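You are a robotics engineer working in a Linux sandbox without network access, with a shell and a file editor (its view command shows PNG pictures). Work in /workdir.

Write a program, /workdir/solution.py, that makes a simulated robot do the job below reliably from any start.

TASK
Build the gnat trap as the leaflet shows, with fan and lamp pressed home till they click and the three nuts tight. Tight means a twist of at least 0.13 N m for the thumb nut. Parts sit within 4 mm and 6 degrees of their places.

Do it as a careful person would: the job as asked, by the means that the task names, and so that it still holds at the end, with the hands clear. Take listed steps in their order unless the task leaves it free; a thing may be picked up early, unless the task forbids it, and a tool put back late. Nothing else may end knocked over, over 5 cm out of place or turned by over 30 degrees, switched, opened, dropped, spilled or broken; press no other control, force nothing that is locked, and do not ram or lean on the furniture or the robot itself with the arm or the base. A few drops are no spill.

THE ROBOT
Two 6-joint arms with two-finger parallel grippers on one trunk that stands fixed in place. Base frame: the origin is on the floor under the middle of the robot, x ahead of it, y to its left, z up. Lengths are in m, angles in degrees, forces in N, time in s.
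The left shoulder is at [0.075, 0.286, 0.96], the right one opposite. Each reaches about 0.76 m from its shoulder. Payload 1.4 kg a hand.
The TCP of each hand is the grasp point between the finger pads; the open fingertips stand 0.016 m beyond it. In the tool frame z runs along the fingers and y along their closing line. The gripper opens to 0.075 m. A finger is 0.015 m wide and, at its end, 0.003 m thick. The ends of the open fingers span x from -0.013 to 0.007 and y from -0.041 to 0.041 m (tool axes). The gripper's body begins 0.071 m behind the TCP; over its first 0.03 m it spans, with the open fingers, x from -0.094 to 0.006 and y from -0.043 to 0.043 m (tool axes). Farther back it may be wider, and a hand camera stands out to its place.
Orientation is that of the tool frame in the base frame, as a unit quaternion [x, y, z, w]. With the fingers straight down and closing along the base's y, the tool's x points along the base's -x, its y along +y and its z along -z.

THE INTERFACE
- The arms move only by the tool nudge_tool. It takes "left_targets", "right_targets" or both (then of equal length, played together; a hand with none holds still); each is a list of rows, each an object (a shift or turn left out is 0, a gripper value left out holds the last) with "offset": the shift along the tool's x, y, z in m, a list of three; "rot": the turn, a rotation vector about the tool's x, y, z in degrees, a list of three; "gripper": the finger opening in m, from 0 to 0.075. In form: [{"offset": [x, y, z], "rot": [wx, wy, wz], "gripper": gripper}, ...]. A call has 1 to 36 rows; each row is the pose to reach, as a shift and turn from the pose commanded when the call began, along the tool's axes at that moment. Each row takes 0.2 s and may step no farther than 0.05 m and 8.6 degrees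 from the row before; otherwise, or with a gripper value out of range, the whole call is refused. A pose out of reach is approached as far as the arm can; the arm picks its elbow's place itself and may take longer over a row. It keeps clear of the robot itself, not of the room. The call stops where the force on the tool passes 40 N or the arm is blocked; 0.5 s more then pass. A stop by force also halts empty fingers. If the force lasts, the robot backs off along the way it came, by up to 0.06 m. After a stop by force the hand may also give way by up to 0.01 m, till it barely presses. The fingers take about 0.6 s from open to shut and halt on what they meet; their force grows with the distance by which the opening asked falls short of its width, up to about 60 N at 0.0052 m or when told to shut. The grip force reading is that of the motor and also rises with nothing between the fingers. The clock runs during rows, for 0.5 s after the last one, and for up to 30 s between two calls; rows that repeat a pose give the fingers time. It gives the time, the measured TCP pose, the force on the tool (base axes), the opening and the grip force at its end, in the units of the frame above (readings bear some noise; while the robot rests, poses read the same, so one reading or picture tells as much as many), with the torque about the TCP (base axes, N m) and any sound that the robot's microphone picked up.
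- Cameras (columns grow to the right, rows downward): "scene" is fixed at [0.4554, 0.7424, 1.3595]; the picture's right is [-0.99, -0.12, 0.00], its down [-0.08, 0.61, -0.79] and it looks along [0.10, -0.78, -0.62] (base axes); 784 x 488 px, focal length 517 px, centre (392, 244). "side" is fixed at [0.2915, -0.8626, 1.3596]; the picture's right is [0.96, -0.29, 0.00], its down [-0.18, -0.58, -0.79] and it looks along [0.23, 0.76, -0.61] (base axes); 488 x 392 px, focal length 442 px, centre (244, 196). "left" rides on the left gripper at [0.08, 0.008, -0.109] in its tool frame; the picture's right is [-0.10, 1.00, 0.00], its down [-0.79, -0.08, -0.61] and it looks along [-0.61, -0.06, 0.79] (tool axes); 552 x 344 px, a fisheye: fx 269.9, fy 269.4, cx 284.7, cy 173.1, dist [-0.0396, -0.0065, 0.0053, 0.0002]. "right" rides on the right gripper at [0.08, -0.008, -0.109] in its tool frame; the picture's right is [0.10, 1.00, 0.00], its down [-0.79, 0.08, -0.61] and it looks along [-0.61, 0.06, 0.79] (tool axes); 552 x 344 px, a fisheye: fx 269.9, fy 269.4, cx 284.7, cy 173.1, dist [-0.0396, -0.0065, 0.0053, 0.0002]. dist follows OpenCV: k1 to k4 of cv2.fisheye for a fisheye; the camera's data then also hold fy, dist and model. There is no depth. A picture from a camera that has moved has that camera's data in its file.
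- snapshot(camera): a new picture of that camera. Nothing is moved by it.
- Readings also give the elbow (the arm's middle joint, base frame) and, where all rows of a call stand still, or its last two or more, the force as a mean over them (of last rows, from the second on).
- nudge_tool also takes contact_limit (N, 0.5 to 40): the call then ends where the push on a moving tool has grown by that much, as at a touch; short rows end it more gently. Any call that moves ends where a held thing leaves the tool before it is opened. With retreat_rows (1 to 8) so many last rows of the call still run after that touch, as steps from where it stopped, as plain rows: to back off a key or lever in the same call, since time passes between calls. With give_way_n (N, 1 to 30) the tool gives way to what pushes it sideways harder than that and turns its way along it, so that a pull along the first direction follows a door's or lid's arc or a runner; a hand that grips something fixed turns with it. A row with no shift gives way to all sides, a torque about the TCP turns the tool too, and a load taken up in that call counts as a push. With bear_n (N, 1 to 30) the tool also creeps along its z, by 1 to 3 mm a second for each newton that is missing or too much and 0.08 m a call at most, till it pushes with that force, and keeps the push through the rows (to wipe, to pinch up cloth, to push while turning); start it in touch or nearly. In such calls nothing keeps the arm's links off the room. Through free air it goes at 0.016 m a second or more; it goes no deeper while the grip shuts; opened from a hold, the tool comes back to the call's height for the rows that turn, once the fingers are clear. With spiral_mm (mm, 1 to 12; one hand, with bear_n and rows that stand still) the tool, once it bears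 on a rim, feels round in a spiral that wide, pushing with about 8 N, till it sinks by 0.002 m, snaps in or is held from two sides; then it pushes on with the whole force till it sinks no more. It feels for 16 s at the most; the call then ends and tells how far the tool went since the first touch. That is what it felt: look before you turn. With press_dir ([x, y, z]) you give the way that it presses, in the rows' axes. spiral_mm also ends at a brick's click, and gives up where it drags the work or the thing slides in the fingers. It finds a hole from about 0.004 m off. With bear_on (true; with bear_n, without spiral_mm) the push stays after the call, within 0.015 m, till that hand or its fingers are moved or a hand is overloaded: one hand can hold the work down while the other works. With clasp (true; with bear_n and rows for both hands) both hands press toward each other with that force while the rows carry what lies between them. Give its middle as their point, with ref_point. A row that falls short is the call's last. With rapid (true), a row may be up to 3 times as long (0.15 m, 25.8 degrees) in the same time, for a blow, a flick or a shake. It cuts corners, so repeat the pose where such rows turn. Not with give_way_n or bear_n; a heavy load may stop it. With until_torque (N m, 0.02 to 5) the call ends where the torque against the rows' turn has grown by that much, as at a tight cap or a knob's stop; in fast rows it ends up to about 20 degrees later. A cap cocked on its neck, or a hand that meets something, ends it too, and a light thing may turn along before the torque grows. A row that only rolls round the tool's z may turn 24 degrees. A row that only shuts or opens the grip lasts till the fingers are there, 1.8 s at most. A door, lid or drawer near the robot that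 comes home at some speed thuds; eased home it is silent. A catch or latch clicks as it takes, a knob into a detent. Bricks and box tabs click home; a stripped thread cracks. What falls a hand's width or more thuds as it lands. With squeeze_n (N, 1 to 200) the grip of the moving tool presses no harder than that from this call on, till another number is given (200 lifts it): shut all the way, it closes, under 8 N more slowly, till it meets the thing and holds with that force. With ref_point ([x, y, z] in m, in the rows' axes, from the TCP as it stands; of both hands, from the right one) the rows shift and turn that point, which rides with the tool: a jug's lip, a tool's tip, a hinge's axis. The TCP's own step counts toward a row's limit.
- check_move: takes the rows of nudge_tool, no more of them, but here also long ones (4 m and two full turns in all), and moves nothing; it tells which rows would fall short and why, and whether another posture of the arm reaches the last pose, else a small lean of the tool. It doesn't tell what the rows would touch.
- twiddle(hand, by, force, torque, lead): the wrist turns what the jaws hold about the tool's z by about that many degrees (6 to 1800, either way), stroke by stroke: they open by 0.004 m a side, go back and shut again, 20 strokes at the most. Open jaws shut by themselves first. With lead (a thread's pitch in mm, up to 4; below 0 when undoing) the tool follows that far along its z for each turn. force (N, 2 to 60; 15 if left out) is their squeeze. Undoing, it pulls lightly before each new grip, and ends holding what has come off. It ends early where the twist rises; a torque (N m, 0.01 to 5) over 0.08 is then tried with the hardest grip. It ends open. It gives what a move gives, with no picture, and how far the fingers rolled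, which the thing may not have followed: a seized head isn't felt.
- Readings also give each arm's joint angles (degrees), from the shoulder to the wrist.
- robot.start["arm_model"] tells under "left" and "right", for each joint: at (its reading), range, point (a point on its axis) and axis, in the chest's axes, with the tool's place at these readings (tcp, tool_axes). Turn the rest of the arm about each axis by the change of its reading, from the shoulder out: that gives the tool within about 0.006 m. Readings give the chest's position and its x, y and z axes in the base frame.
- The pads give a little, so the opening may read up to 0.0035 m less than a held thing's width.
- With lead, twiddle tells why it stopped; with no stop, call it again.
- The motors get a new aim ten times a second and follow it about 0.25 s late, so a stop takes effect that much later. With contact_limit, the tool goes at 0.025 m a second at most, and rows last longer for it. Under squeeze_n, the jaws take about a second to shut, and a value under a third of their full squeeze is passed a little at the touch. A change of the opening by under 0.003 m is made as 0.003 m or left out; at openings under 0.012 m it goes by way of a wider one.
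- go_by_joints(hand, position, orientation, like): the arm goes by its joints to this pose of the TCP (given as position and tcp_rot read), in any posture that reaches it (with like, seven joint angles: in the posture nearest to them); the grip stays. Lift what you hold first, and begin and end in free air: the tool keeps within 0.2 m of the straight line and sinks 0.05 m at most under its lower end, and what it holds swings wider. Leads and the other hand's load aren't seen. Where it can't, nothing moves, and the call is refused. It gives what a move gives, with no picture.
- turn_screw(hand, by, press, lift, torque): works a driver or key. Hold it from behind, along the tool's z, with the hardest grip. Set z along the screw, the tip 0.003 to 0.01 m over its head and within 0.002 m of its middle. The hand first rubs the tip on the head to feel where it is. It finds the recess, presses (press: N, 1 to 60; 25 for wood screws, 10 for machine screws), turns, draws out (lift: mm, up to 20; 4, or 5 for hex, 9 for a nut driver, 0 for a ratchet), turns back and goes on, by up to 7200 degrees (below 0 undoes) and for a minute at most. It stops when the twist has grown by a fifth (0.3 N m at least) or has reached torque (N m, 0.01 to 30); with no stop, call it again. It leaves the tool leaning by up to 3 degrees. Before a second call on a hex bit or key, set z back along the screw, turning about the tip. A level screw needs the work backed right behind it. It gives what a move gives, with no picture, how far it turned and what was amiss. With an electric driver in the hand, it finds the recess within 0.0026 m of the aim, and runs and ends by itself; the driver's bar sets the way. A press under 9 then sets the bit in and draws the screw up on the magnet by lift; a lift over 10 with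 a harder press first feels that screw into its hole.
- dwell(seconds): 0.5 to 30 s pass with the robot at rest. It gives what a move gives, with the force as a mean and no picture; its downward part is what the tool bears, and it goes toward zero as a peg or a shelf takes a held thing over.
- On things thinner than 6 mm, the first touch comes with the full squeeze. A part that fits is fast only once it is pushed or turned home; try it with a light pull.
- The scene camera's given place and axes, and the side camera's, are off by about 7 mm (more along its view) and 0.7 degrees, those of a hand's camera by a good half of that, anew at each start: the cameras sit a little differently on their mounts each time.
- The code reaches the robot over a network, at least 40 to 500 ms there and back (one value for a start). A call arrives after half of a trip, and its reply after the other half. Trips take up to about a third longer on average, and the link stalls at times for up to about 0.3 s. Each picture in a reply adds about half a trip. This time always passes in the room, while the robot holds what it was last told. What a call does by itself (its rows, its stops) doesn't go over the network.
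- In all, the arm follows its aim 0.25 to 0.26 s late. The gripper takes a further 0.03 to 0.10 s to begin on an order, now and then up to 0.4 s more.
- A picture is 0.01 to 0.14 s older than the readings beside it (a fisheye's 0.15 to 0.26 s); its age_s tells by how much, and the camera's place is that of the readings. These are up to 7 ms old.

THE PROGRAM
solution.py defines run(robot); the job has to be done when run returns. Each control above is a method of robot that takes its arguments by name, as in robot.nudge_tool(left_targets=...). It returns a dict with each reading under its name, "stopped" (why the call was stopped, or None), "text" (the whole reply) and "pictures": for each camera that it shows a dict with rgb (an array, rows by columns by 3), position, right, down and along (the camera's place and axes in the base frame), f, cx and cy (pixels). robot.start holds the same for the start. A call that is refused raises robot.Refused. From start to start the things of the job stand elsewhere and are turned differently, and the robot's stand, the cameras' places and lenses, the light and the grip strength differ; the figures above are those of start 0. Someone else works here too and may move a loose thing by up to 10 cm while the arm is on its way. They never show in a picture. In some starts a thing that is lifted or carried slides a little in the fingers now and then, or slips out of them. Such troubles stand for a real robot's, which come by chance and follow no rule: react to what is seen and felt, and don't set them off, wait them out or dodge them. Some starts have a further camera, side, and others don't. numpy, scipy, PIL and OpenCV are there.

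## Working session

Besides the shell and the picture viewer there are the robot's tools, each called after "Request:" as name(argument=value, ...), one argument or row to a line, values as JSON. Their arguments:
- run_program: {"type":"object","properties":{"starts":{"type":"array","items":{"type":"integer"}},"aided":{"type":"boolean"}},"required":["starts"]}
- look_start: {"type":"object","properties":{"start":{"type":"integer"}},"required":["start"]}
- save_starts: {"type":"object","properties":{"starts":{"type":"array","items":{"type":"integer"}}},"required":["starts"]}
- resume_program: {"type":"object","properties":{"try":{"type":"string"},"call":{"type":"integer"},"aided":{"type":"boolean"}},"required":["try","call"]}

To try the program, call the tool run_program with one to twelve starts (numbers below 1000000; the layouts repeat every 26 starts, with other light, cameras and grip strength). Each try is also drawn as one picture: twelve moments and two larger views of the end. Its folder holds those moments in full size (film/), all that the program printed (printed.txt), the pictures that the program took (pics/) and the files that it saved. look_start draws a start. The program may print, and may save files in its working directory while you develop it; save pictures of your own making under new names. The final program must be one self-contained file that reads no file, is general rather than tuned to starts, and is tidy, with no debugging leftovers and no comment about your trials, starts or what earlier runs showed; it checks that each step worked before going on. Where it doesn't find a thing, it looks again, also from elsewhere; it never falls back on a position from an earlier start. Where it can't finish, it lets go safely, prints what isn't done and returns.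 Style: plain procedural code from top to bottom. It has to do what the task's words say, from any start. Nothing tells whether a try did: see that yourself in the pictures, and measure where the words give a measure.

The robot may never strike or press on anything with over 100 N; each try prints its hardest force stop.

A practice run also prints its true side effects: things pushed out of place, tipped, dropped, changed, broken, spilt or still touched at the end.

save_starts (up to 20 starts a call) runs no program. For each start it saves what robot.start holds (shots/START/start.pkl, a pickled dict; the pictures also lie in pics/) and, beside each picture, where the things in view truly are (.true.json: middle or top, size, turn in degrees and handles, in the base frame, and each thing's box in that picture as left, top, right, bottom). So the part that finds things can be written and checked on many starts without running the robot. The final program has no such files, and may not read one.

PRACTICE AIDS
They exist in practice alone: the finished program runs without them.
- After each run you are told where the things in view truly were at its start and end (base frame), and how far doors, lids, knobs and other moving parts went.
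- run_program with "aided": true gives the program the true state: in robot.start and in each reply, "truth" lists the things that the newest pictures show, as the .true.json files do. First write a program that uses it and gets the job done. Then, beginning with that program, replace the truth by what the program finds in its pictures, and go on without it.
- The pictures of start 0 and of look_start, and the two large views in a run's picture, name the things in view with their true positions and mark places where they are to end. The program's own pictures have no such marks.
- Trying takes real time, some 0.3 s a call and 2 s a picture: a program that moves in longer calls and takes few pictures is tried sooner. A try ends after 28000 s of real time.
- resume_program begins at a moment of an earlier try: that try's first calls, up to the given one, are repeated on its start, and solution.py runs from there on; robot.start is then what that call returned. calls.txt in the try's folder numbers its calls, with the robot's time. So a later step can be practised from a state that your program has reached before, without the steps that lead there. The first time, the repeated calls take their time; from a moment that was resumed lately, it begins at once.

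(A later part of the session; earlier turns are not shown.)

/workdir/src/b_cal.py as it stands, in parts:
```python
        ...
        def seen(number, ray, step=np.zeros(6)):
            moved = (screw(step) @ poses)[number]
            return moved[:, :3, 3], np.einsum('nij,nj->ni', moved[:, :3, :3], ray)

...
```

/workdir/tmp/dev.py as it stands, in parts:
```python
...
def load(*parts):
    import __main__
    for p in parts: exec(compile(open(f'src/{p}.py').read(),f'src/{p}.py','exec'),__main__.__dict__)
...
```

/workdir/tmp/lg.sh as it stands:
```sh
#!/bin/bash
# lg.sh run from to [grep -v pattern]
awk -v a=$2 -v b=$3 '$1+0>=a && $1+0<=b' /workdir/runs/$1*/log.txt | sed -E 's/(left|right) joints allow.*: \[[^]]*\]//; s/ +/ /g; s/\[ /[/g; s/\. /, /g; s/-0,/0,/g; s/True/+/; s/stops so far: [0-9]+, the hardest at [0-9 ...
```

```bash
cd /workdir; W=150 tmp/lg.sh 042_start60 266 800 ' see . *[lr][0-9]+ base' | grep -E "plan|down|press|seen|TROUBLE|end|SLID|snap|click|gap1"
```

```text
 266 plan rotor right 35 1.1
 275 r 2 t692 z31.5 F [1.5 4, 1, ] T-0.03 gap14.0/60 55 
 276 r 2 t693 z36.3 F [1.4 3.1 -1.4] T0.01 gap14.0/60 
 278 r 3 t696 z49.1 F [-0.2 -0.2 -1.4] T0.01 gap14.0/60 
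 279 r 32 t704 z157.5 F [0.5 0.7 1.6] T0.02 gap14.0/60 
 284 r 2 t715 z158.0 F [2.1 0.9 0.2] T0.01 gap14.0/60 
 285 r 4 t716 z136.8 F [0.7 -0.3 2, ] T0.01 gap14.0/60 
 288 r 3 t720 z122.6 F [-0.7 -0.1 1.4] T0.00 gap14.0/60 
 290 held rotor SLID [0, -0.2 -0.1 -0.1 -0.1 -0.3] 0.74 0.93 | still 0.7 0.93
 291 r 2 t724 z121.2 F [-1.5 -0.5 0.8] T0.00 gap14.0/61 
 292 r 6 t726 z108.8 F [-4.9 -1.7 10.1] T-0.01 gap14.0/60 
 292 down 0.0 [0.1 -0.4 -0.2] 10.1
 293 r 4 t727 z120.8 F [0.6 -0.2 -2.1] T0.02 gap14.0/60 
 296 r 2 t731 z121.5 F [0.7 0.2 0.3] T0.00 gap14.0/60 
 297 r 6 t733 z114.3 F [-3.3 -0.5 11.7] T0.03 gap14.3/61 
 297 down 0.0 [2.9 0.1 4.9] 11.7
 298 r 3 t734 z122.5 F [0.5 1, -0.6] T-0.05 gap14.3/60 
 300 held rotor SLID [-1.7 -0.1 2.1 -0.9 21.4 0.2] 0.86 0.77 | still 0.76 0.52
 305 r 9 t746 z120.5 F [-0.1 1.1 1, ] T-0.01 gap14.3/60 
 307 held rotor SLID [-0.3 -0.1 1, -0.3 -0.3 -0.6] 0.79 1.0 | still 0.76 0.98
 308 r 2 t750 z120.0 F [2.2 1.4 -2.5] T-0.01 gap14.3/60 
 309 r 6 t752 z107.8 F [-5.8 -2.4 8.2] T-0.01 gap14.3/60 
 309 down 0.0 [0.4 0.4 0.1] 8.2
 310 r 14 t755 z106.4 F [-0.7 -0.4 8.1] T0.02 gap14.3/60 
 310 press 8 [1.9 -0.3 -0.5 0.2 0.2 0, ] 7.38
 311 r 11 t758 z103.7 F [1, -0.5 11.9] T-0.03 gap14.3/60 
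 311 press 14 [5.7 -1, -1.4 0.2 0.7 -0.1] 12.91
 312 r 11 t761 z99.6 F [0.1 -0.6 21, ] T0.07 gap14.3/59 
 312 press 20 [10.8 -1.4 -1.7 0.4 1.4 -0.2] 18.44
 313 r 11 t764 z96.1 F [6, 2.2 18.3] T0.00 gap14.3/59 
 313 press 26 [15.5 -1.1 -2.6 0.1 2.5 -0.4] 23.98
 314 r 20 t768 z107.9 F [-9.8 -1.8 10.7] T-0.04 gap14.3/60 
 318 seen [+] [-1.1 0.4 0.6 -0.3 0, 0.7]
 321 == step 8 the fan's click real 950 cpu 23
 321 plan press rotor right 5
 331 press 8 [-0.1 0.1 0.5 0, -0.1 0.2] 0.5
 332 press 14 [0.5 0.3 1.8 0, 0, 0.1] 0.87
 333 press 20 [0.9 0.5 2.5 0, -0.1 0.1] 1.25
 334 r 4 t812 z112.0 F [-1, -0.1 21, ] T0.00 gap0.0/6 heard: snap
 334 press 26 [0.8 0.4 4.1 -0.1 0.1 0.1] 1.62
 340 == end real 1010 cpu 25
```

```bash
cd /workdir; cat > tmp/drift.py <<'E'
import pickle,sys,glob,numpy as np
for run in sorted(glob.glob('/workdir/runs/'+sys.argv[1]+'_*')):
    out=[];seen={}
    for f in glob.glob(run+'/state*.pkl'):
        k,n,B,T,*_=pickle.load(open(f,'rb'));seen[n]=(k,T['base']['pose'])
    ns=sorted(seen);p0=seen[ns[0]][1]
    def d(p): 
        return '%3.0f/%3.0f'%(np.linalg.norm((p-p0)[:2,3]),(np.degrees(np.arctan2(p[1,0],p[0,0])-np.arctan2(p0[1,0],p0[0,0]))+180)%360-180)
    first={}
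    for n in ns: first.setdefault(seen[n][0],seen[n][1])
    import re
    t=[l for l in open(run+'/log.txt') if ' tight ' in l and 'base' in l]
    e=''
    if t:
        x,y,b=map(float,re.findall(r'-?\d+\.?\d*',t[-1].split('base')[1]));e='end %3.0f/%3.0f (%.0f,%.0f)'%(np.hypot(x-p0[0,3],y-p0[1,3]),(b-np.degrees(np.arctan2(p0[1,0],p0[0,0]))+180)%360-180,x-p0[0,3],y-p0[1,3])
    print(run[-2:],*['%d:%s'%(k,d(first[k])) for k in (3,6,7,9,12,15,16,17,18) if k in first],e)
E
python3 tmp/drift.py 032
```

```text
43 3:  1/ -0 6:  2/ -0 7:  2/ -0 12:  2/  0 15:  2/  0 16:  3/  0 17:  7/  1 18:  5/ -0 end   4/ -5 (-3,3)
45 3:  1/ -0 6:  1/ -0 7:  3/  0 9:  2/  0 15:  2/  0 16:  2/  0 17:  2/ -1 18:  3/ -3 end  10/ -8 (-7,6)
46 3:  1/ -0 6:  1/  0 7:  0/  0 9:  2/  1 15:  2/  1 16:  2/  1 17:  4/  1 18: 23/-16 end  28/-19 (-28,-2)
47 3:  1/ -0 6:  2/ -0 7:  2/ -0 12:  2/ -1 15:  2/ -0 16:  2/ -0 17:  2/ -3 18:  2/ -4 end   2/ -6 (-2,-0)
48 3:  1/ -0 6:  3/  2 7:  3/  3 9:  4/  3 12:  4/  3 15:  2/  3 16:  3/  3 17:  5/  2 18:  5/  1 end   3/ -3 (-1,2)
57 3:  1/ -0 6:  1/  0 7:  1/  0 12:  1/  0 15:  1/  1 16:  2/  0 17: 14/-10 18: 13/-10 end  14/-10 (1,14)
58 3:  1/  0 6:  1/  1 7:  1/  0 15:  1/  1 16:  1/  1 17:  4/ -1 18:  3/ -0 end   4/ -1 (-3,1)
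59 3:  1/ -0 6:  1/  0 7:  2/ -0 12:  2/ -0 15:  1/  0 16:  2/ -0 17:  1/ -1 18:  1/ -2 end   4/ -1 (-4,1)
60 3:  0/ -0 6: 10/  8 7: 10/  8 9: 11/  8 15: 11/  8 16: 11/  8 17: 12/  8 18: 16/  5 end  18/  3 (-17,-7)
62 3:  1/  0 6:  3/  1 7:  3/  1 12:  3/  2 15: 18/-10 16: 19/-10 17: 30/-12 18: 28/-12 end  24/-14 (14,19)
63 3:  0/ -0 6:  1/ -1 7:  2/ -0 9:  3/ -0 12:  3/ -0 15:  4/ -0 16:  4/ -0 17:  6/ -9 18:  5/-10 end   6/-12 (-3,5)
66 3:  2/  0 6:  3/ -2 7:  4/ -2 9:  3/ -2 12:  2/ -2 15:  3/ -2 16:  5/ -2 
```

```bash
cd /workdir; ls; wc -l src/*.py; cat tmp/build.py; ls tmp
```

```text
lib
old1
pics
runs
shots
solution.py
src
start0
tmp
  119 src/a_arm.py
  145 src/b_cal.py
  159 src/c_shapes.py
  114 src/d_see.py
  208 src/e_find.py
  163 src/f_know.py
  129 src/g_plan.py
  208 src/h_move.py
  184 src/i_hold.py
  446 src/j_task.py
   71 src/k_run.py
 1946 total
import sys,glob,base64,zlib,pickle
# build.py LAST [state.pkl ...] [extra.py]; LAST may be +n (steps after the resumed one)
src='\n\n'.join(open(f).read().strip('\n')+'\n' for f in sorted(glob.glob('/workdir/src/*.py')))
state=[a for a in sys.argv[2:] if a.endswith('.pkl')];extra=[a for a in sys.argv[2:] if a.endswith('.py')]
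b=[base64.b64encode(zlib.compress(open(s,'rb').read())).decode() for s in state]
for s in state: print(s,'call',pickle.load(open(s,'rb'))[1])
out=src+''.join(open(e).read() for e in extra)+f'\nLAST={sys.argv[1]}\nSTATE={b!r}\n'+open('/workdir/tmp/hooks.py').read()
compile(out,'s','exec');open('/workdir/solution.py','w').write(out)
a.png
b.png
ba.py
ba2.py
boxfit.py
build.py
cal0.pkl
cal1.pkl
cal10.pkl
cal11.pkl
cal2.pkl
cal3.pkl
cal4.pkl
cal5.pkl
cal6.pkl
cal7.pkl
cal8.pkl
cal9.pkl
cams.pkl
cc.py
chk.py
dev.py
drift.py
e.py
e1.py
e2.py
e3.py
ed.py
fail.pkl
feas.py
found0.pkl
found1.pkl
found10.pkl
found11.pkl
found2.pkl
found3.pkl
found4.pkl
found5.pkl
found6.pkl
found7.pkl
found8.pkl
found9.pkl
fr.py
fr2.py
fr3.py
g.pkl
g2.pkl
geo.py
geo1.py
geo2.py
geo3.py
hand.py
hooks.py
hp.py
jq.py
kfit.py
kin0.py
lg.sh
m1.txt
m2.txt
mask_left.png
mask_right.png
meas.py
mks0.py
mock.py
mock0.txt
mock1.txt
mock10.txt
mock12.txt
mock17.txt
mock18.txt
mock19.txt
mock2.txt
mock3.txt
mock31.txt
mock33.txt
mock36.txt
mock37.txt
mock4.txt
mock40.txt
mock5.txt
mock7.txt
mock9.txt
mockextra.py
mont.py
nuttruth.py
nx.py
o1
o2
ortho.py
ov.py
pl.py
q.py
q1.py
q2.py
q3.py
q4.py
q5.py
q6.py
q7.py
q8.py
q9.py
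rect.py
rt.py
rv.py
s0
sheet.py
sheet0.png
sheet12.png
sheet18.png
sheet24.png
sheet6.png
sk.py
sk2.py
st.py
stat.py
sv.py
t.py
t1.py
t2.py
t3.py
t4.py
t5.py
t6.py
truth.py
up.py
x.py
x1.py
x2.py
x3.py
x4.py
x5.py
x6.py
x7.py
x_chk.py
x_fric.py
x_nut.py
zoom.py
```

```bash
cd /workdir; cat src/j_task.py src/k_run.py
```

```text
# ------------------------------------------------------------------------------- handling parts

NUT_GAP, NUT_SEAT, NUT_START = 30, 167, 173
ROOF_SEAT = shift(0, 0, 162)
TURNED = [0, 0, 0]


def middle(name):
    return apply(place_of(name), np.mean(solid_of(name)['bounds'], 0))


def loose(kind):
    return [name for name, thing in THINGS.items() if thing['kind'] == kind and thing['on'] is None]


def neighbours(point, reach):
    """The things on the table round a point, nearest first."""
    away = {name: norm(middle(name) - point) for name, thing in THINGS.items()
            if thing['on'] is None and name != 'leaflet'}
    return sorted([name for name in away if away[name] < reach], key=away.get)


def holds(hand, width):
    return max(1.5, width - 5) < gap_of(hand) < width + 5


def held_gaps(name):
    return gaps(THINGS[name]['kind'], inv(THINGS[name]['pose']))


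def pick(hand, name, start, grip):
    """Takes a thing, given as one of its turned poses and a grip on that."""
    kind = THINGS[name]['kind']
    if kind in REVERSIBLE:
        put(name, start, None, resting_spread(start, 1, 1))
    grip = inv(place_of(name)) @ start @ grip
    CLICKS.clear()
    fingers(hand, taking_gap(hand, kind, place_of(name), grip, obstacles())[0])
    overhead = viewpoint(hand, middle(name), gap_of(hand), all_around(hand))
    if overhead is not None:
        travel(hand, overhead)
        loosen(name, 2, 2)
        need(look([hand], name)[name] is not False, f'the {kind} is not where it was')
    way = need(way_out(hand, place_of(name) @ grip, gap_of(hand), obstacles()), f'no way to the {kind}')
    travel(hand, way[-1])
    loosen(name, 1, 1)
    need(look([hand], name)[name] is not False, f'the {kind} is not where it was')
    slide(hand, *[place_of(name) @ grip @ inv(way[0]) @ pose for pose in way[-2::-1]])
    look([hand], name)
    slide(hand, place_of(name) @ grip)
    fingers(hand, 0, squeeze_n=55 if kind == 'rotor' else 30)
    need(holds(hand, gaps(kind, grip)[0]), f'the fingers missed the {kind}')
    put(name, inv(grip), hand, np.diag([1.5, 1.5, 1.5, 2, 2, 2]) ** 2)
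    slide(hand, lift_off(kind) @ place_of(hand))
    look([hand], name)


def carry(hand, name, target):
    """Brings a held thing near a target and sees how it lies in the fingers. Gives what aim_for does."""
    end, _ = need(aim_for(hand, name, target), 'the grip does not suit the place')
    tool = shift(0, 0, target[1] + 4) @ end @ inv(THINGS[name]['pose'])
    travel(hand, need(way_out(hand, tool, gap_of(hand), obstacles(), load_of(hand)), 'no way to the place')[-1])
    need(holds(hand, held_gaps(name)[0]), 'a part slipped out of the fingers')
    look([hand], name, *neighbours(target[0][:3, 3], 120)[:2])
    return need(aim_for(hand, name, target), 'the grip does not suit the place')


def put_down(hand, name, target):
    end, fall = carry(hand, name, target)
    tool = end @ inv(THINGS[name]['pose'])
    travel(hand, shift(0, 0, target[1] + 4) @ tool)
    slide(hand, shift(0, 0, fall or -2) @ tool, step=3, touch=True)
    fingers(hand, held_gaps(name)[1])
    put(name, end, None, resting_spread(end, 3, 4))
    look([hand], name)
    park(hand)


def watch(hand, point, first_view, *poses):
    """Sets the other hand's camera to see a point from the side of a first view, clear of these
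    poses of the hand. Gives the hands that look on."""
    other = OTHER[hand]
    sight = unit((point - (first_view @ CAMERA[hand])[:3, 3]) * [1, 1, 0])
    post = viewpoint(other, point, 75, all_around(other, *poses), sight)
    if post is None:
        park(other)
        return [hand]
    fingers(other, 75)
    travel(other, post)
    return [other, hand]


def insert(hand, name, onto, seat, entry, greatest):
    """Lines a held part up over its seat with both cameras, lowers it and lets it go. Where it meets
    the rim, it is lifted and tried again: a little to the side, or watched from elsewhere."""
    def tool(height, turn=0):
        return aside @ place_of(onto) @ shift(0, 0, height) @ seat @ spin(Z, turn) @ inv(THINGS[name]['pose'])

    def off(height):
        return unscrew(inv(tool(height) @ THINGS[name]['pose']) @ place_of(name))

    def has_room():
        """Whether the part lies in the fingers as planned, or the way down is clear all the same."""
        cloud = all_around(hand)
        return norm(unscrew(inv(held) @ THINGS[name]['pose'])) < 6 or all(
            room(hand, tool(height), gap, cloud) > -1 for height in steps(fall, entry + 4, 12) for gap in held_gaps(name))

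    def watch_from_side(first_view):
        return watch(hand, apply(place_of(onto) @ seat, [0, 0, entry]), first_view,
                     tool(entry), *[tool(fall, turn) for turn in turns])

    def see():
        need(holds(hand, held_gaps(name)[0]), 'a part slipped out of the fingers')
        need(look(eyes, 'base', onto, name)['base'], 'the base is not where it was')

    def sinks(height):
        slide(hand, tool(height or -2.5), step=3 if height > entry - 20 else 6, touch=True)
        above, push = off(height)[Z], NOW[hand + '_wrist_force'][Z]
        note('down', height, off(height)[:3], push)
        return above + push < 8.7 if height > entry - 20 else 0.4 * above + push < 12

    kind, eyes = THINGS[name]['kind'], []
    turns = range(0, -61, -5) if kind == 'nut' else [0]
    for attempt in range(16):
        aside = shift(spin(Z, 69 * attempt)[:3, X] * (attempt % 2) * 0.55 * math.sqrt(max(0, attempt - 1)))
        loosen('base', 1, 0.5)
        if not (eyes and has_room()):
            park(OTHER[hand])
            end, fall = carry(hand, name, (place_of(onto) @ seat, entry, greatest))
            seat, held = inv(place_of(onto)) @ end, THINGS[name]['pose']
            eyes = watch_from_side(tool(entry))
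            need(look(eyes[:1], 'base', onto)['base'] is not False, 'the base is not where it was')
            way = need(way_out(hand, tool(entry + 4), gap_of(hand), obstacles(), load_of(hand)), 'no way to the seat')
            travel(hand, between(way[0], way[:2][-1], 14)[0])
        elif attempt % 4 == 2:
            see()
            eyes = watch_from_side(place_of(eyes[0]))
        for _ in range(5):
            see()
            if not has_room():
                break
            miss = off(entry)
            note('miss', miss)
            slide(hand, tool(entry))
            if norm(miss[:2]) < 2 and abs(miss[Z]) < 3.5 and norm(miss[3:]) < 4:
                break
        if has_room():
            heights = [entry - depth for depth in (12, 25, 60, 100) if entry - depth > fall + 3] + [fall]
            if all(map(sinks, heights)) and (kind != 'nut' or takes_thread(hand, [tool(0, turn) for turn in turns])):
                break
            slide(hand, tool(entry + 1), step=5)
    else:
        need(False, f'the {kind} does not go in')
    if kind in ('rotor', 'lamp'):
        push_till_click(hand, tool(0))
    let_go(eyes, name, onto, seat)


def let_go(eyes, name, onto, seat):
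    """Opens the fingers on a seated part and sees where it stays; from above, if need be."""
    hand, verdicts = THINGS[name]['on'], []
    fingers(hand, held_gaps(name)[1])
    put(name, seat, onto, np.diag([1.5, 1.5, 2, 2, 2, 1]) ** 2)
    loosen('base', 1, 0.5)
    try:
        back_out(hand)
        verdicts.append(look(eyes, 'base', name)[name])
        for eye in eyes:
            post = None if any(verdicts) else viewpoint(eye, middle(name), gap_of(eye), all_around(eye))
            if post is not None:
                travel(eye, post)
                verdicts.append(look([eye], 'base', name)[name])
    finally:
        note('seen', verdicts, unscrew(inv(seat) @ THINGS[name]['pose']))
        put(name, place_of(name), None, SEATED)
    park(*eyes[::-1])
    need(any(verdicts) or False not in verdicts, 'the part does not show at its seat')


def push_till_click(hand, pose):
    """Pushes down at a pose, harder and harder, till something clicks or the wrist would give way."""
    for force in range(8, 63, 6):
        goal = command(hand, pose, force)
        if CLICKS or norm(unscrew(inv(command(hand, pose)) @ goal)[3:]) > 26:
            break
        played = play(hand, between(AIM[hand], goal, 3, 1) + [goal] * 2, touch=True)
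        note('press', force, unscrew(inv(pose) @ place_of(hand)), norm(unscrew(inv(command(hand, pose)) @ goal)[3:]))
        if not played or NOW[hand + '_wrist_force'][Z] > 37:
            break
    goal = command(hand, pose)
    play(hand, between(AIM[hand], goal, 6, 2) + [goal], touch=True)


def takes_thread(hand, poses):
    """Turns a held nut onto its rod through these poses, as far as the arm has room, and tries it
    with a light pull. Gives whether it is fast."""
    def free(pose):
        return room(hand, pose, NUT_GAP, cloud) > 2 and way_out(hand, pose, NUT_GAP, cloud, (), 1)

    cloud = all_around(hand)
    poses = poses[:1] + list(itertools.takewhile(free, poses[1:]))
    play(hand, [command(hand, shift(0, 0, -2.5) @ pose, 3) for pose in poses + poses[-1:]], touch=True)
    raised = shift(0, 0, 10) @ poses[-1]
    slide(hand, raised, step=4, touch=True)
    below, pull = (raised - place_of(hand))[Z, 3], -NOW[hand + '_wrist_force'][Z]
    note('thread', 5 * len(poses) - 5, 'below', below, 'pull', pull)
    fast = below + pull > 5.5
    if fast:
        slide(hand, poses[-1], step=4, touch=True)
    return fast


def set_fingertips(name, point, move=np.zeros(3)):
    """Sets shut fingertips on a point of a thing, with room for a move from there.
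    Gives the hands that look on, the touching one last, and its pose; or None."""
    def tool(height, share=0):
        return shift(apply(place_of(name), point) + height * UP + share * move) @ lean

    cloud, beside, choices = obstacles(), obstacles([name]), []
    # Far out, the hand is rolled onto its side, so that its camera clears the table.
    leans = [(pitch, 0) for pitch in range(0, 61, 5)] + list(itertools.product((52, 57, 62, 67), (-78, 78)))
    for hand, (pitch, roll), heading in itertools.product(SIDE, leans, range(-120, 121, 8)):
        lean = pointing(heading, pitch) @ spin(Z, roll) @ shift(-5.5, 0, -16)
        q = joints_to(hand, tool(0))
        if slack(q) > 3 and slack(joints_to(hand, tool(20))) > 3:
            choices.append((pitch / 20 + abs(q[4] - 90) / 15 + abs(q[5]) / 60 + max(0, 10 - slack(q)) / 3, hand, lean))
    for _, hand, lean in sorted(choices, key=lambda choice: choice[0]):
        if (min(room(hand, tool(6), 0, cloud), *[room(hand, tool(2, share), 0, beside) for share in (0.5, 1)]) > 3
                and way_out(hand, tool(8), 0, cloud, (), 1)):
            break
    else:
        return None
    note('plan press', name, hand, round(math.degrees(math.acos(-lean[Z, Z]))))
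    fingers(hand, 0, squeeze_n=30)
    eyes = watch(hand, apply(place_of(name), point), tool(0), tool(0), tool(40), tool(40, 1))
    travel(hand, tool(8))
    bottom = 'base' if THINGS[name]['on'] else name
    loosen(bottom, 1, 0.5)
    need(look(eyes, bottom, name)[bottom] is not False, 'a part is not where it was')
    slide(hand, tool(5))
    slide(hand, tool(-2), step=2, touch=True)
    return eyes, tool(0)


def press_home(name):
    """Presses on a part's top till it clicks, unless it did so while it was held."""
    if not CLICKS:
        eyes, pose = need(set_fingertips(name, solid_of(name)['bounds'][1] * UP), f'no hand can press on the {name}')
        push_till_click(eyes[-1], pose)
        slide(eyes[-1], shift(0, 0, 10) @ pose, touch=True)
        loosen('base', 1, 0.5)
        look(eyes[:1], 'base', name)
        park(*eyes[::-1])
    need(bool(CLICKS), f'the {name} did not click')


def drag(name):
    """Draws a part 50 mm into the open, with fingertips pressed on its top. Gives whether it could."""
    def merit(way):
        clear = [cdist((skin[::4] + length * way)[:, :2], cloud[:, :2]).min() for length in (0, 10, 25, 50)]
        astray = norm((centre + 50 * way)[:2] - [450, np.clip(centre[Y], -300, 300)])
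        return 10 * min(0, min(clear) - min(clear[0], 4)) + min(clear[-1], 25) - 0.4 * astray

    skin, centre, cloud = apply(place_of(name), solid_of(name)['skin']), middle(name), obstacles([name])
    for way, lead in itertools.product(sorted(circle(2, 1), key=merit)[:-8:-1], (0, 1)):
        spot = centre + lead * way * (((skin - centre) @ way).max() - 6)
        top = np.argmax(skin[:, Z] - 1.5 * norm((skin - spot)[:, :2], axis=1))
        touch = set_fingertips(name, solid_of(name)['skin'][top], 50 * way)
        if touch:
            break
    else:
        return False
    eyes, pose = touch
    lengths = [0, 0, *50 * smooth_shares(16), 50]
    play(eyes[-1], [command(eyes[-1], shift(length * way) @ pose, 5) for length in lengths], touch=True)
    slide(eyes[-1], shift(50 * way + 12 * UP) @ pose, step=3, touch=True)
    THINGS[name]['pose'] = shift(50 * way) @ place_of(name)
    loosen(name, 6, 7)
    back_out(eyes[-1])
    look(eyes[::-1], name)
    park(*eyes[::-1])
    return True


def bring_nearer(names, target):
    """Puts one of these parts down where, and as, a hand can take it to the target; failing that,
    drags one. Gives whether it could."""
    for name in names:
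        kind, cloud, relays = THINGS[name]['kind'], obstacles([name]), []
        ways = list(good_ways(name, cloud))
        for place in free_places(name, 60, 0):
            first = len(relays) < 3 and plan(kind, ways, place, cloud)
            second = first and plan(kind, ways_to_take(kind, place[0], cloud), target, cloud)
            if second:
                relays.append((first[0] + second[0], first[1:], place))
        if relays:
            _, (hand, start, grip), place = min(relays, key=lambda relay: relay[0])
            note('plan relay', name, hand, place[0][:3, 3], len(relays))
            pick(hand, name, start, grip)
            put_down(hand, name, place)
            return True
    return any(drag(name) for name in names if not lies(place_of(name)))


def seated(kind, onto, seat):
    """Whether a loose part of this kind was last seen at this seat; from then on it counts as mounted."""
    for name in loose(kind):
        off = inv(place_of(onto) @ seat) @ place_of(name)
        if norm(off[:3, 3]) < 4 and norm(off[:3, Z] - UP) * np.clip(SHAPES[kind]['bounds'][1][X], 15, 50) < 3:
            put(name, seat @ spin(Z, bearing(off[:3, X])), onto, SEATED)
            return True
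    return False


def mount(kind, onto, seat, entry, greatest):
    """Brings a part of this kind to its seat, till it is seen to sit there."""
    for _ in range(6):
        if seated(kind, onto, seat):
            return
        need(bool(loose(kind)), f'no {kind} is in sight')
        target, plans = (place_of(onto) @ seat, entry, greatest), []
        # A part that lies amiss at the seat has to be taken up first.
        names = [name for name in loose(kind) if norm((middle(name) - target[0][:3, 3])[:2]) < 20] or loose(kind)
        for name in names:
            cloud = obstacles([name])
            found = plan(kind, ways_to_take(kind, place_of(name), cloud), target, cloud)
            plans += [(*found, name)] if found else []
        if plans:
            cost, hand, start, grip, name = min(plans, key=lambda found: found[0])
            note('plan', name, hand, round(math.degrees(math.acos(-grip[Z, Z]))), round(cost, 1))
            pick(hand, name, start, grip)
            insert(hand, name, onto, seat, entry, greatest)
        else:
            need(bring_nearer(names, target), f'no hand can reach the {kind}')
    need(False, f'the {kind} does not stay at its seat')


def on_rod(rod, height):
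    return spin(Z, 120 * rod) @ shift(ROD_RING, 0, height)


def nut_seat(rod):
    """Where the nut is on its rod, whose thread rises by 1 mm a turn."""
    return on_rod(rod, max(NUT_SEAT, NUT_START - TURNED[rod] / 360))


def nut_on(rod):
    return next((name for name, thing in THINGS.items() if thing['kind'] == 'nut' and thing['on'] == 'base'
                 and norm((thing['pose'] - nut_seat(rod))[:3, 3]) < 20), None)


def fetch_nuts():
    """Brings nearer the nuts that would be out of reach behind the finished trap."""
    for name in loose('nut') * 3:
        parts = [part for kind in GRIPS for part in loose(kind)]
        cloud = np.vstack([obstacles(parts), skin_of(SHAPES['roof'], place_of('base') @ ROOF_SEAT)])
        if not any(good_ways(name, cloud)):
            bring_nearer([name], (place_of('base') @ nut_seat(0), 5, 0))


def fasten(rod):
    """Puts a nut on a rod, unless it has one, and tightens it. A nut that has slid down past the
    thread only spins, and is put on anew."""
    for _ in range(3):
        if not (nut_on(rod) or seated('nut', 'base', nut_seat(rod))):
            TURNED[rod] = 0
            mount('nut', 'base', nut_seat(rod), 5, 0)
        checkpoint(STEPS.index(('a nut', fasten, rod)))  # dev
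        if tighten(nut_on(rod), rod):
            return
        put(nut_on(rod), place_of(nut_on(rod)), None, SEATED)
        TURNED[rod] = 0
    need(False, 'the nut does not get tight')


def tighten(name, rod):
    """Runs a nut down in strokes. Near its seat the hand bears down on it, to keep the base still, and
    turns it step by step: till the twist has stayed well past the mark, or even so turns the base.
    Gives whether it got tight."""
    def tool(heading, height=0):
        return shift(place_of(name)[:3, 3] + height * UP) @ spin(Z, heading) @ grip

    def arc(start, end, force=0):
        shares = smooth_shares(3 + math.ceil(abs(end - start) / 15))
        return [command(hand, tool(start + (end - start) * share), force) for share in [*shares[1:], 1, 1]]

    def twist(script, squeeze=200):
        need(play(hand, script, touch=True, rapid=True, squeeze_n=squeeze), 'the hand met something')
        if not holds(hand, gaps('nut', grip)[0]):
            put(name, place_of(name), None, SEATED)
            need(False, 'the fingers missed the nut')
        return NOW[hand + '_torque'][Z]

    def steady(reading):
        return np.mean([reading, twist([AIM[hand]] * 2), twist([AIM[hand]] * 2)])

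    def base_turn():
        """How far the base has turned since the last look; a full turn if it is not found."""
        before = place_of('base')
        loosen('base', 1.5, 1.5)
        return abs(unscrew(inv(before) @ place_of('base'))[5]) if look(eyes, 'base', name)['base'] else 360

    foot = (place_of('base') @ on_rod(rod, NUT_SEAT + 3))[:3, 3]
    hand, grip, first, last = need(swing_for(shift(foot), obstacles([name])), 'no hand can turn the nut')
    note('plan turn', name, hand, round(math.degrees(math.acos(-grip[Z, Z]))), first, last)
    fingers(hand, NUT_GAP)
    eyes = watch(hand, foot, tool(first), *[tool(heading) for heading in steps(last, first, 25)])
    travel(hand, tool(first, 14))
    rise, firm, tight = 0, 0, True
    for stroke in itertools.count():
        near = TURNED[rod] + first - last > 360 * (NUT_START - NUT_SEAT) - 60 or rise > 0.15
        if near or stroke % 4 == 0:
            turn = base_turn()
            note('nut z', THINGS[name]['pose'][Z, 3], TURNED[rod], 'turn', turn, 'base', place_of('base')[:2, 3], bearing(place_of('base')[:3, X]))
            if firm > 0.15 and turn > 4:
                break
            need(turn < 360, 'the base is not where it was')
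            slide(hand, tool(first), step=4)
        heading, idle, rise = first, 0, min(rise, 0.4)
        if near:
            idle = steady(twist([0] + [command(hand, tool(first), force) for force in (5, 10, 15, 20, 20, 20)]))
            note('idle', idle, NOW[hand + '_wrist_force'])
        while heading > last and firm < 0.42 and rise <= 0.4:
            by = min(heading - last, 15 if rise > 0.12 else 25) if near else heading - last
            rise = twist(arc(heading, heading - by, 20)) - idle if near else twist([0] + arc(first, last), 35)
            if near and rise > 0.14:
                rise = steady(rise + idle) - idle
            firm = max(0, firm + np.clip(rise - 0.17, -0.04, 0.3)) if near else 0
            heading, TURNED[rod] = heading - by, TURNED[rod] + by
            THINGS[name]['pose'][Z, 3] = nut_seat(rod)[Z, 3]
            note('twist', TURNED[rod], rise, firm, NOW[hand + '_wrist_force']) if near else 0
        release = [command(hand, tool(heading), force) for force in (12, 5, 0, 0) if near] + [NUT_GAP]
        if firm >= 0.42:
            play(hand, release, touch=True)
            break
        play(hand, release + arc(heading, first)[:-1], rapid=True)
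        if TURNED[rod] > (3300 if firm == 0 else 4800):
            tight = False
            break
    back_out(hand)
    lost = base_turn() == 360
    note('tight', lost, THINGS[name]['pose'][Z, 3], TURNED[rod], 'base', place_of('base')[:2, 3], bearing(place_of('base')[:3, X]))
    park(*eyes[::-1])
    if lost:
        survey()
    return tight
# ------------------------------------------------------------------------------- the job

# The leaflet's steps. To mount a part: its kind, what it goes on, its seat there, the height
# over the seat at which it is lined up, and the height from which it may be let slide.
STEPS = [('the nuts out of reach', fetch_nuts),
         ('the cup', mount, 'cup', 'base', shift(0, 0, 24), 9, 3),
         ('the lure', mount, 'lure', 'cup', shift(0, 0, 4), 10, 3),
         *[('a short spacer', mount, 'short', 'base', on_rod(rod, 24), 154, 45) for rod in range(3)],
         ('the duct', mount, 'duct', 'base', shift(0, 0, 68), 110, 40),
         ('the fan', mount, 'rotor', 'duct', shift(0, 0, 12), 12, 0),
         ("the fan's click", press_home, 'rotor'),
         ('the grid', mount, 'grid', 'duct', shift(0, 0, 28), 10, 0),
         ('the lamp', mount, 'lamp', 'grid', shift(0, 0, 11), 16, 0),
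         ("the lamp's click", press_home, 'lamp'),
         *[('a long spacer', mount, 'long', 'base', on_rod(rod, 74), 104, 30) for rod in range(3)],
         ('the roof', mount, 'roof', 'base', ROOF_SEAT, 16, 0),
         *[('a nut', fasten, rod) for rod in range(3)]]


def clear_hands():
    """Puts down what a hand still holds, opens the fingers and takes both hands out of the way."""
    for name, thing in list(THINGS.items()):
        hand = thing['on']
        if hand in SIDE:
            fingers(hand, 0)
            falls = (0, 8, 30) if holds(hand, held_gaps(name)[0]) else ()
            places = (place for fall in falls for place in free_places(name, 40, fall))
            place = next((place for place in places if aim_for(hand, name, place)), None)
            if place is None:
                fingers(hand, held_gaps(name)[1])
                del THINGS[name]
            else:
                put_down(hand, name, place)
    for hand in sorted(SIDE, key=lambda hand: place_of(hand)[Z, 3]):
        fingers(hand, gap_of(hand) + 10)
        park(hand)


def run(robot):
    ROBOT['robot'] = robot
    NOW.update(robot.start)
    for hand in SIDE:
        AIM[hand], JOINTS[hand] = reading(hand), joints_for(hand, reading(hand))
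    done, troubles, in_sight = 0, 0, False
    done, in_sight = restore()  # dev
    while done < len(STEPS) and troubles < 6:
        _, action, *details = STEPS[done]
        try:
            if not in_sight:
                if THINGS:
                    clear_hands()
                seats = [(details[0], place_of(details[1]) @ details[2])] if action is mount and THINGS else []
                if not survey(*seats):
                    survey(*seats)
                in_sight = True
            if checkpoint(done): break  # dev
            action(*details)
            done, troubles = done + 1, 0
        except (RuntimeError, robot.Refused) as trouble:
            print(f'Trouble with {STEPS[done][0]}: {trouble}.')
            note('TROUBLE', trouble, traceback.extract_tb(trouble.__traceback__)[-2].lineno)
            troubles, in_sight = troubles + 1, False
    if done < len(STEPS) and troubles:
        try:
            clear_hands()
        except (RuntimeError, robot.Refused):
            for hand in SIDE:
                fingers(hand, 75)
        print('Not done:', ', '.join(step[0] for step in STEPS[done:]))
    else:
        print('The gnat trap is built.')
```

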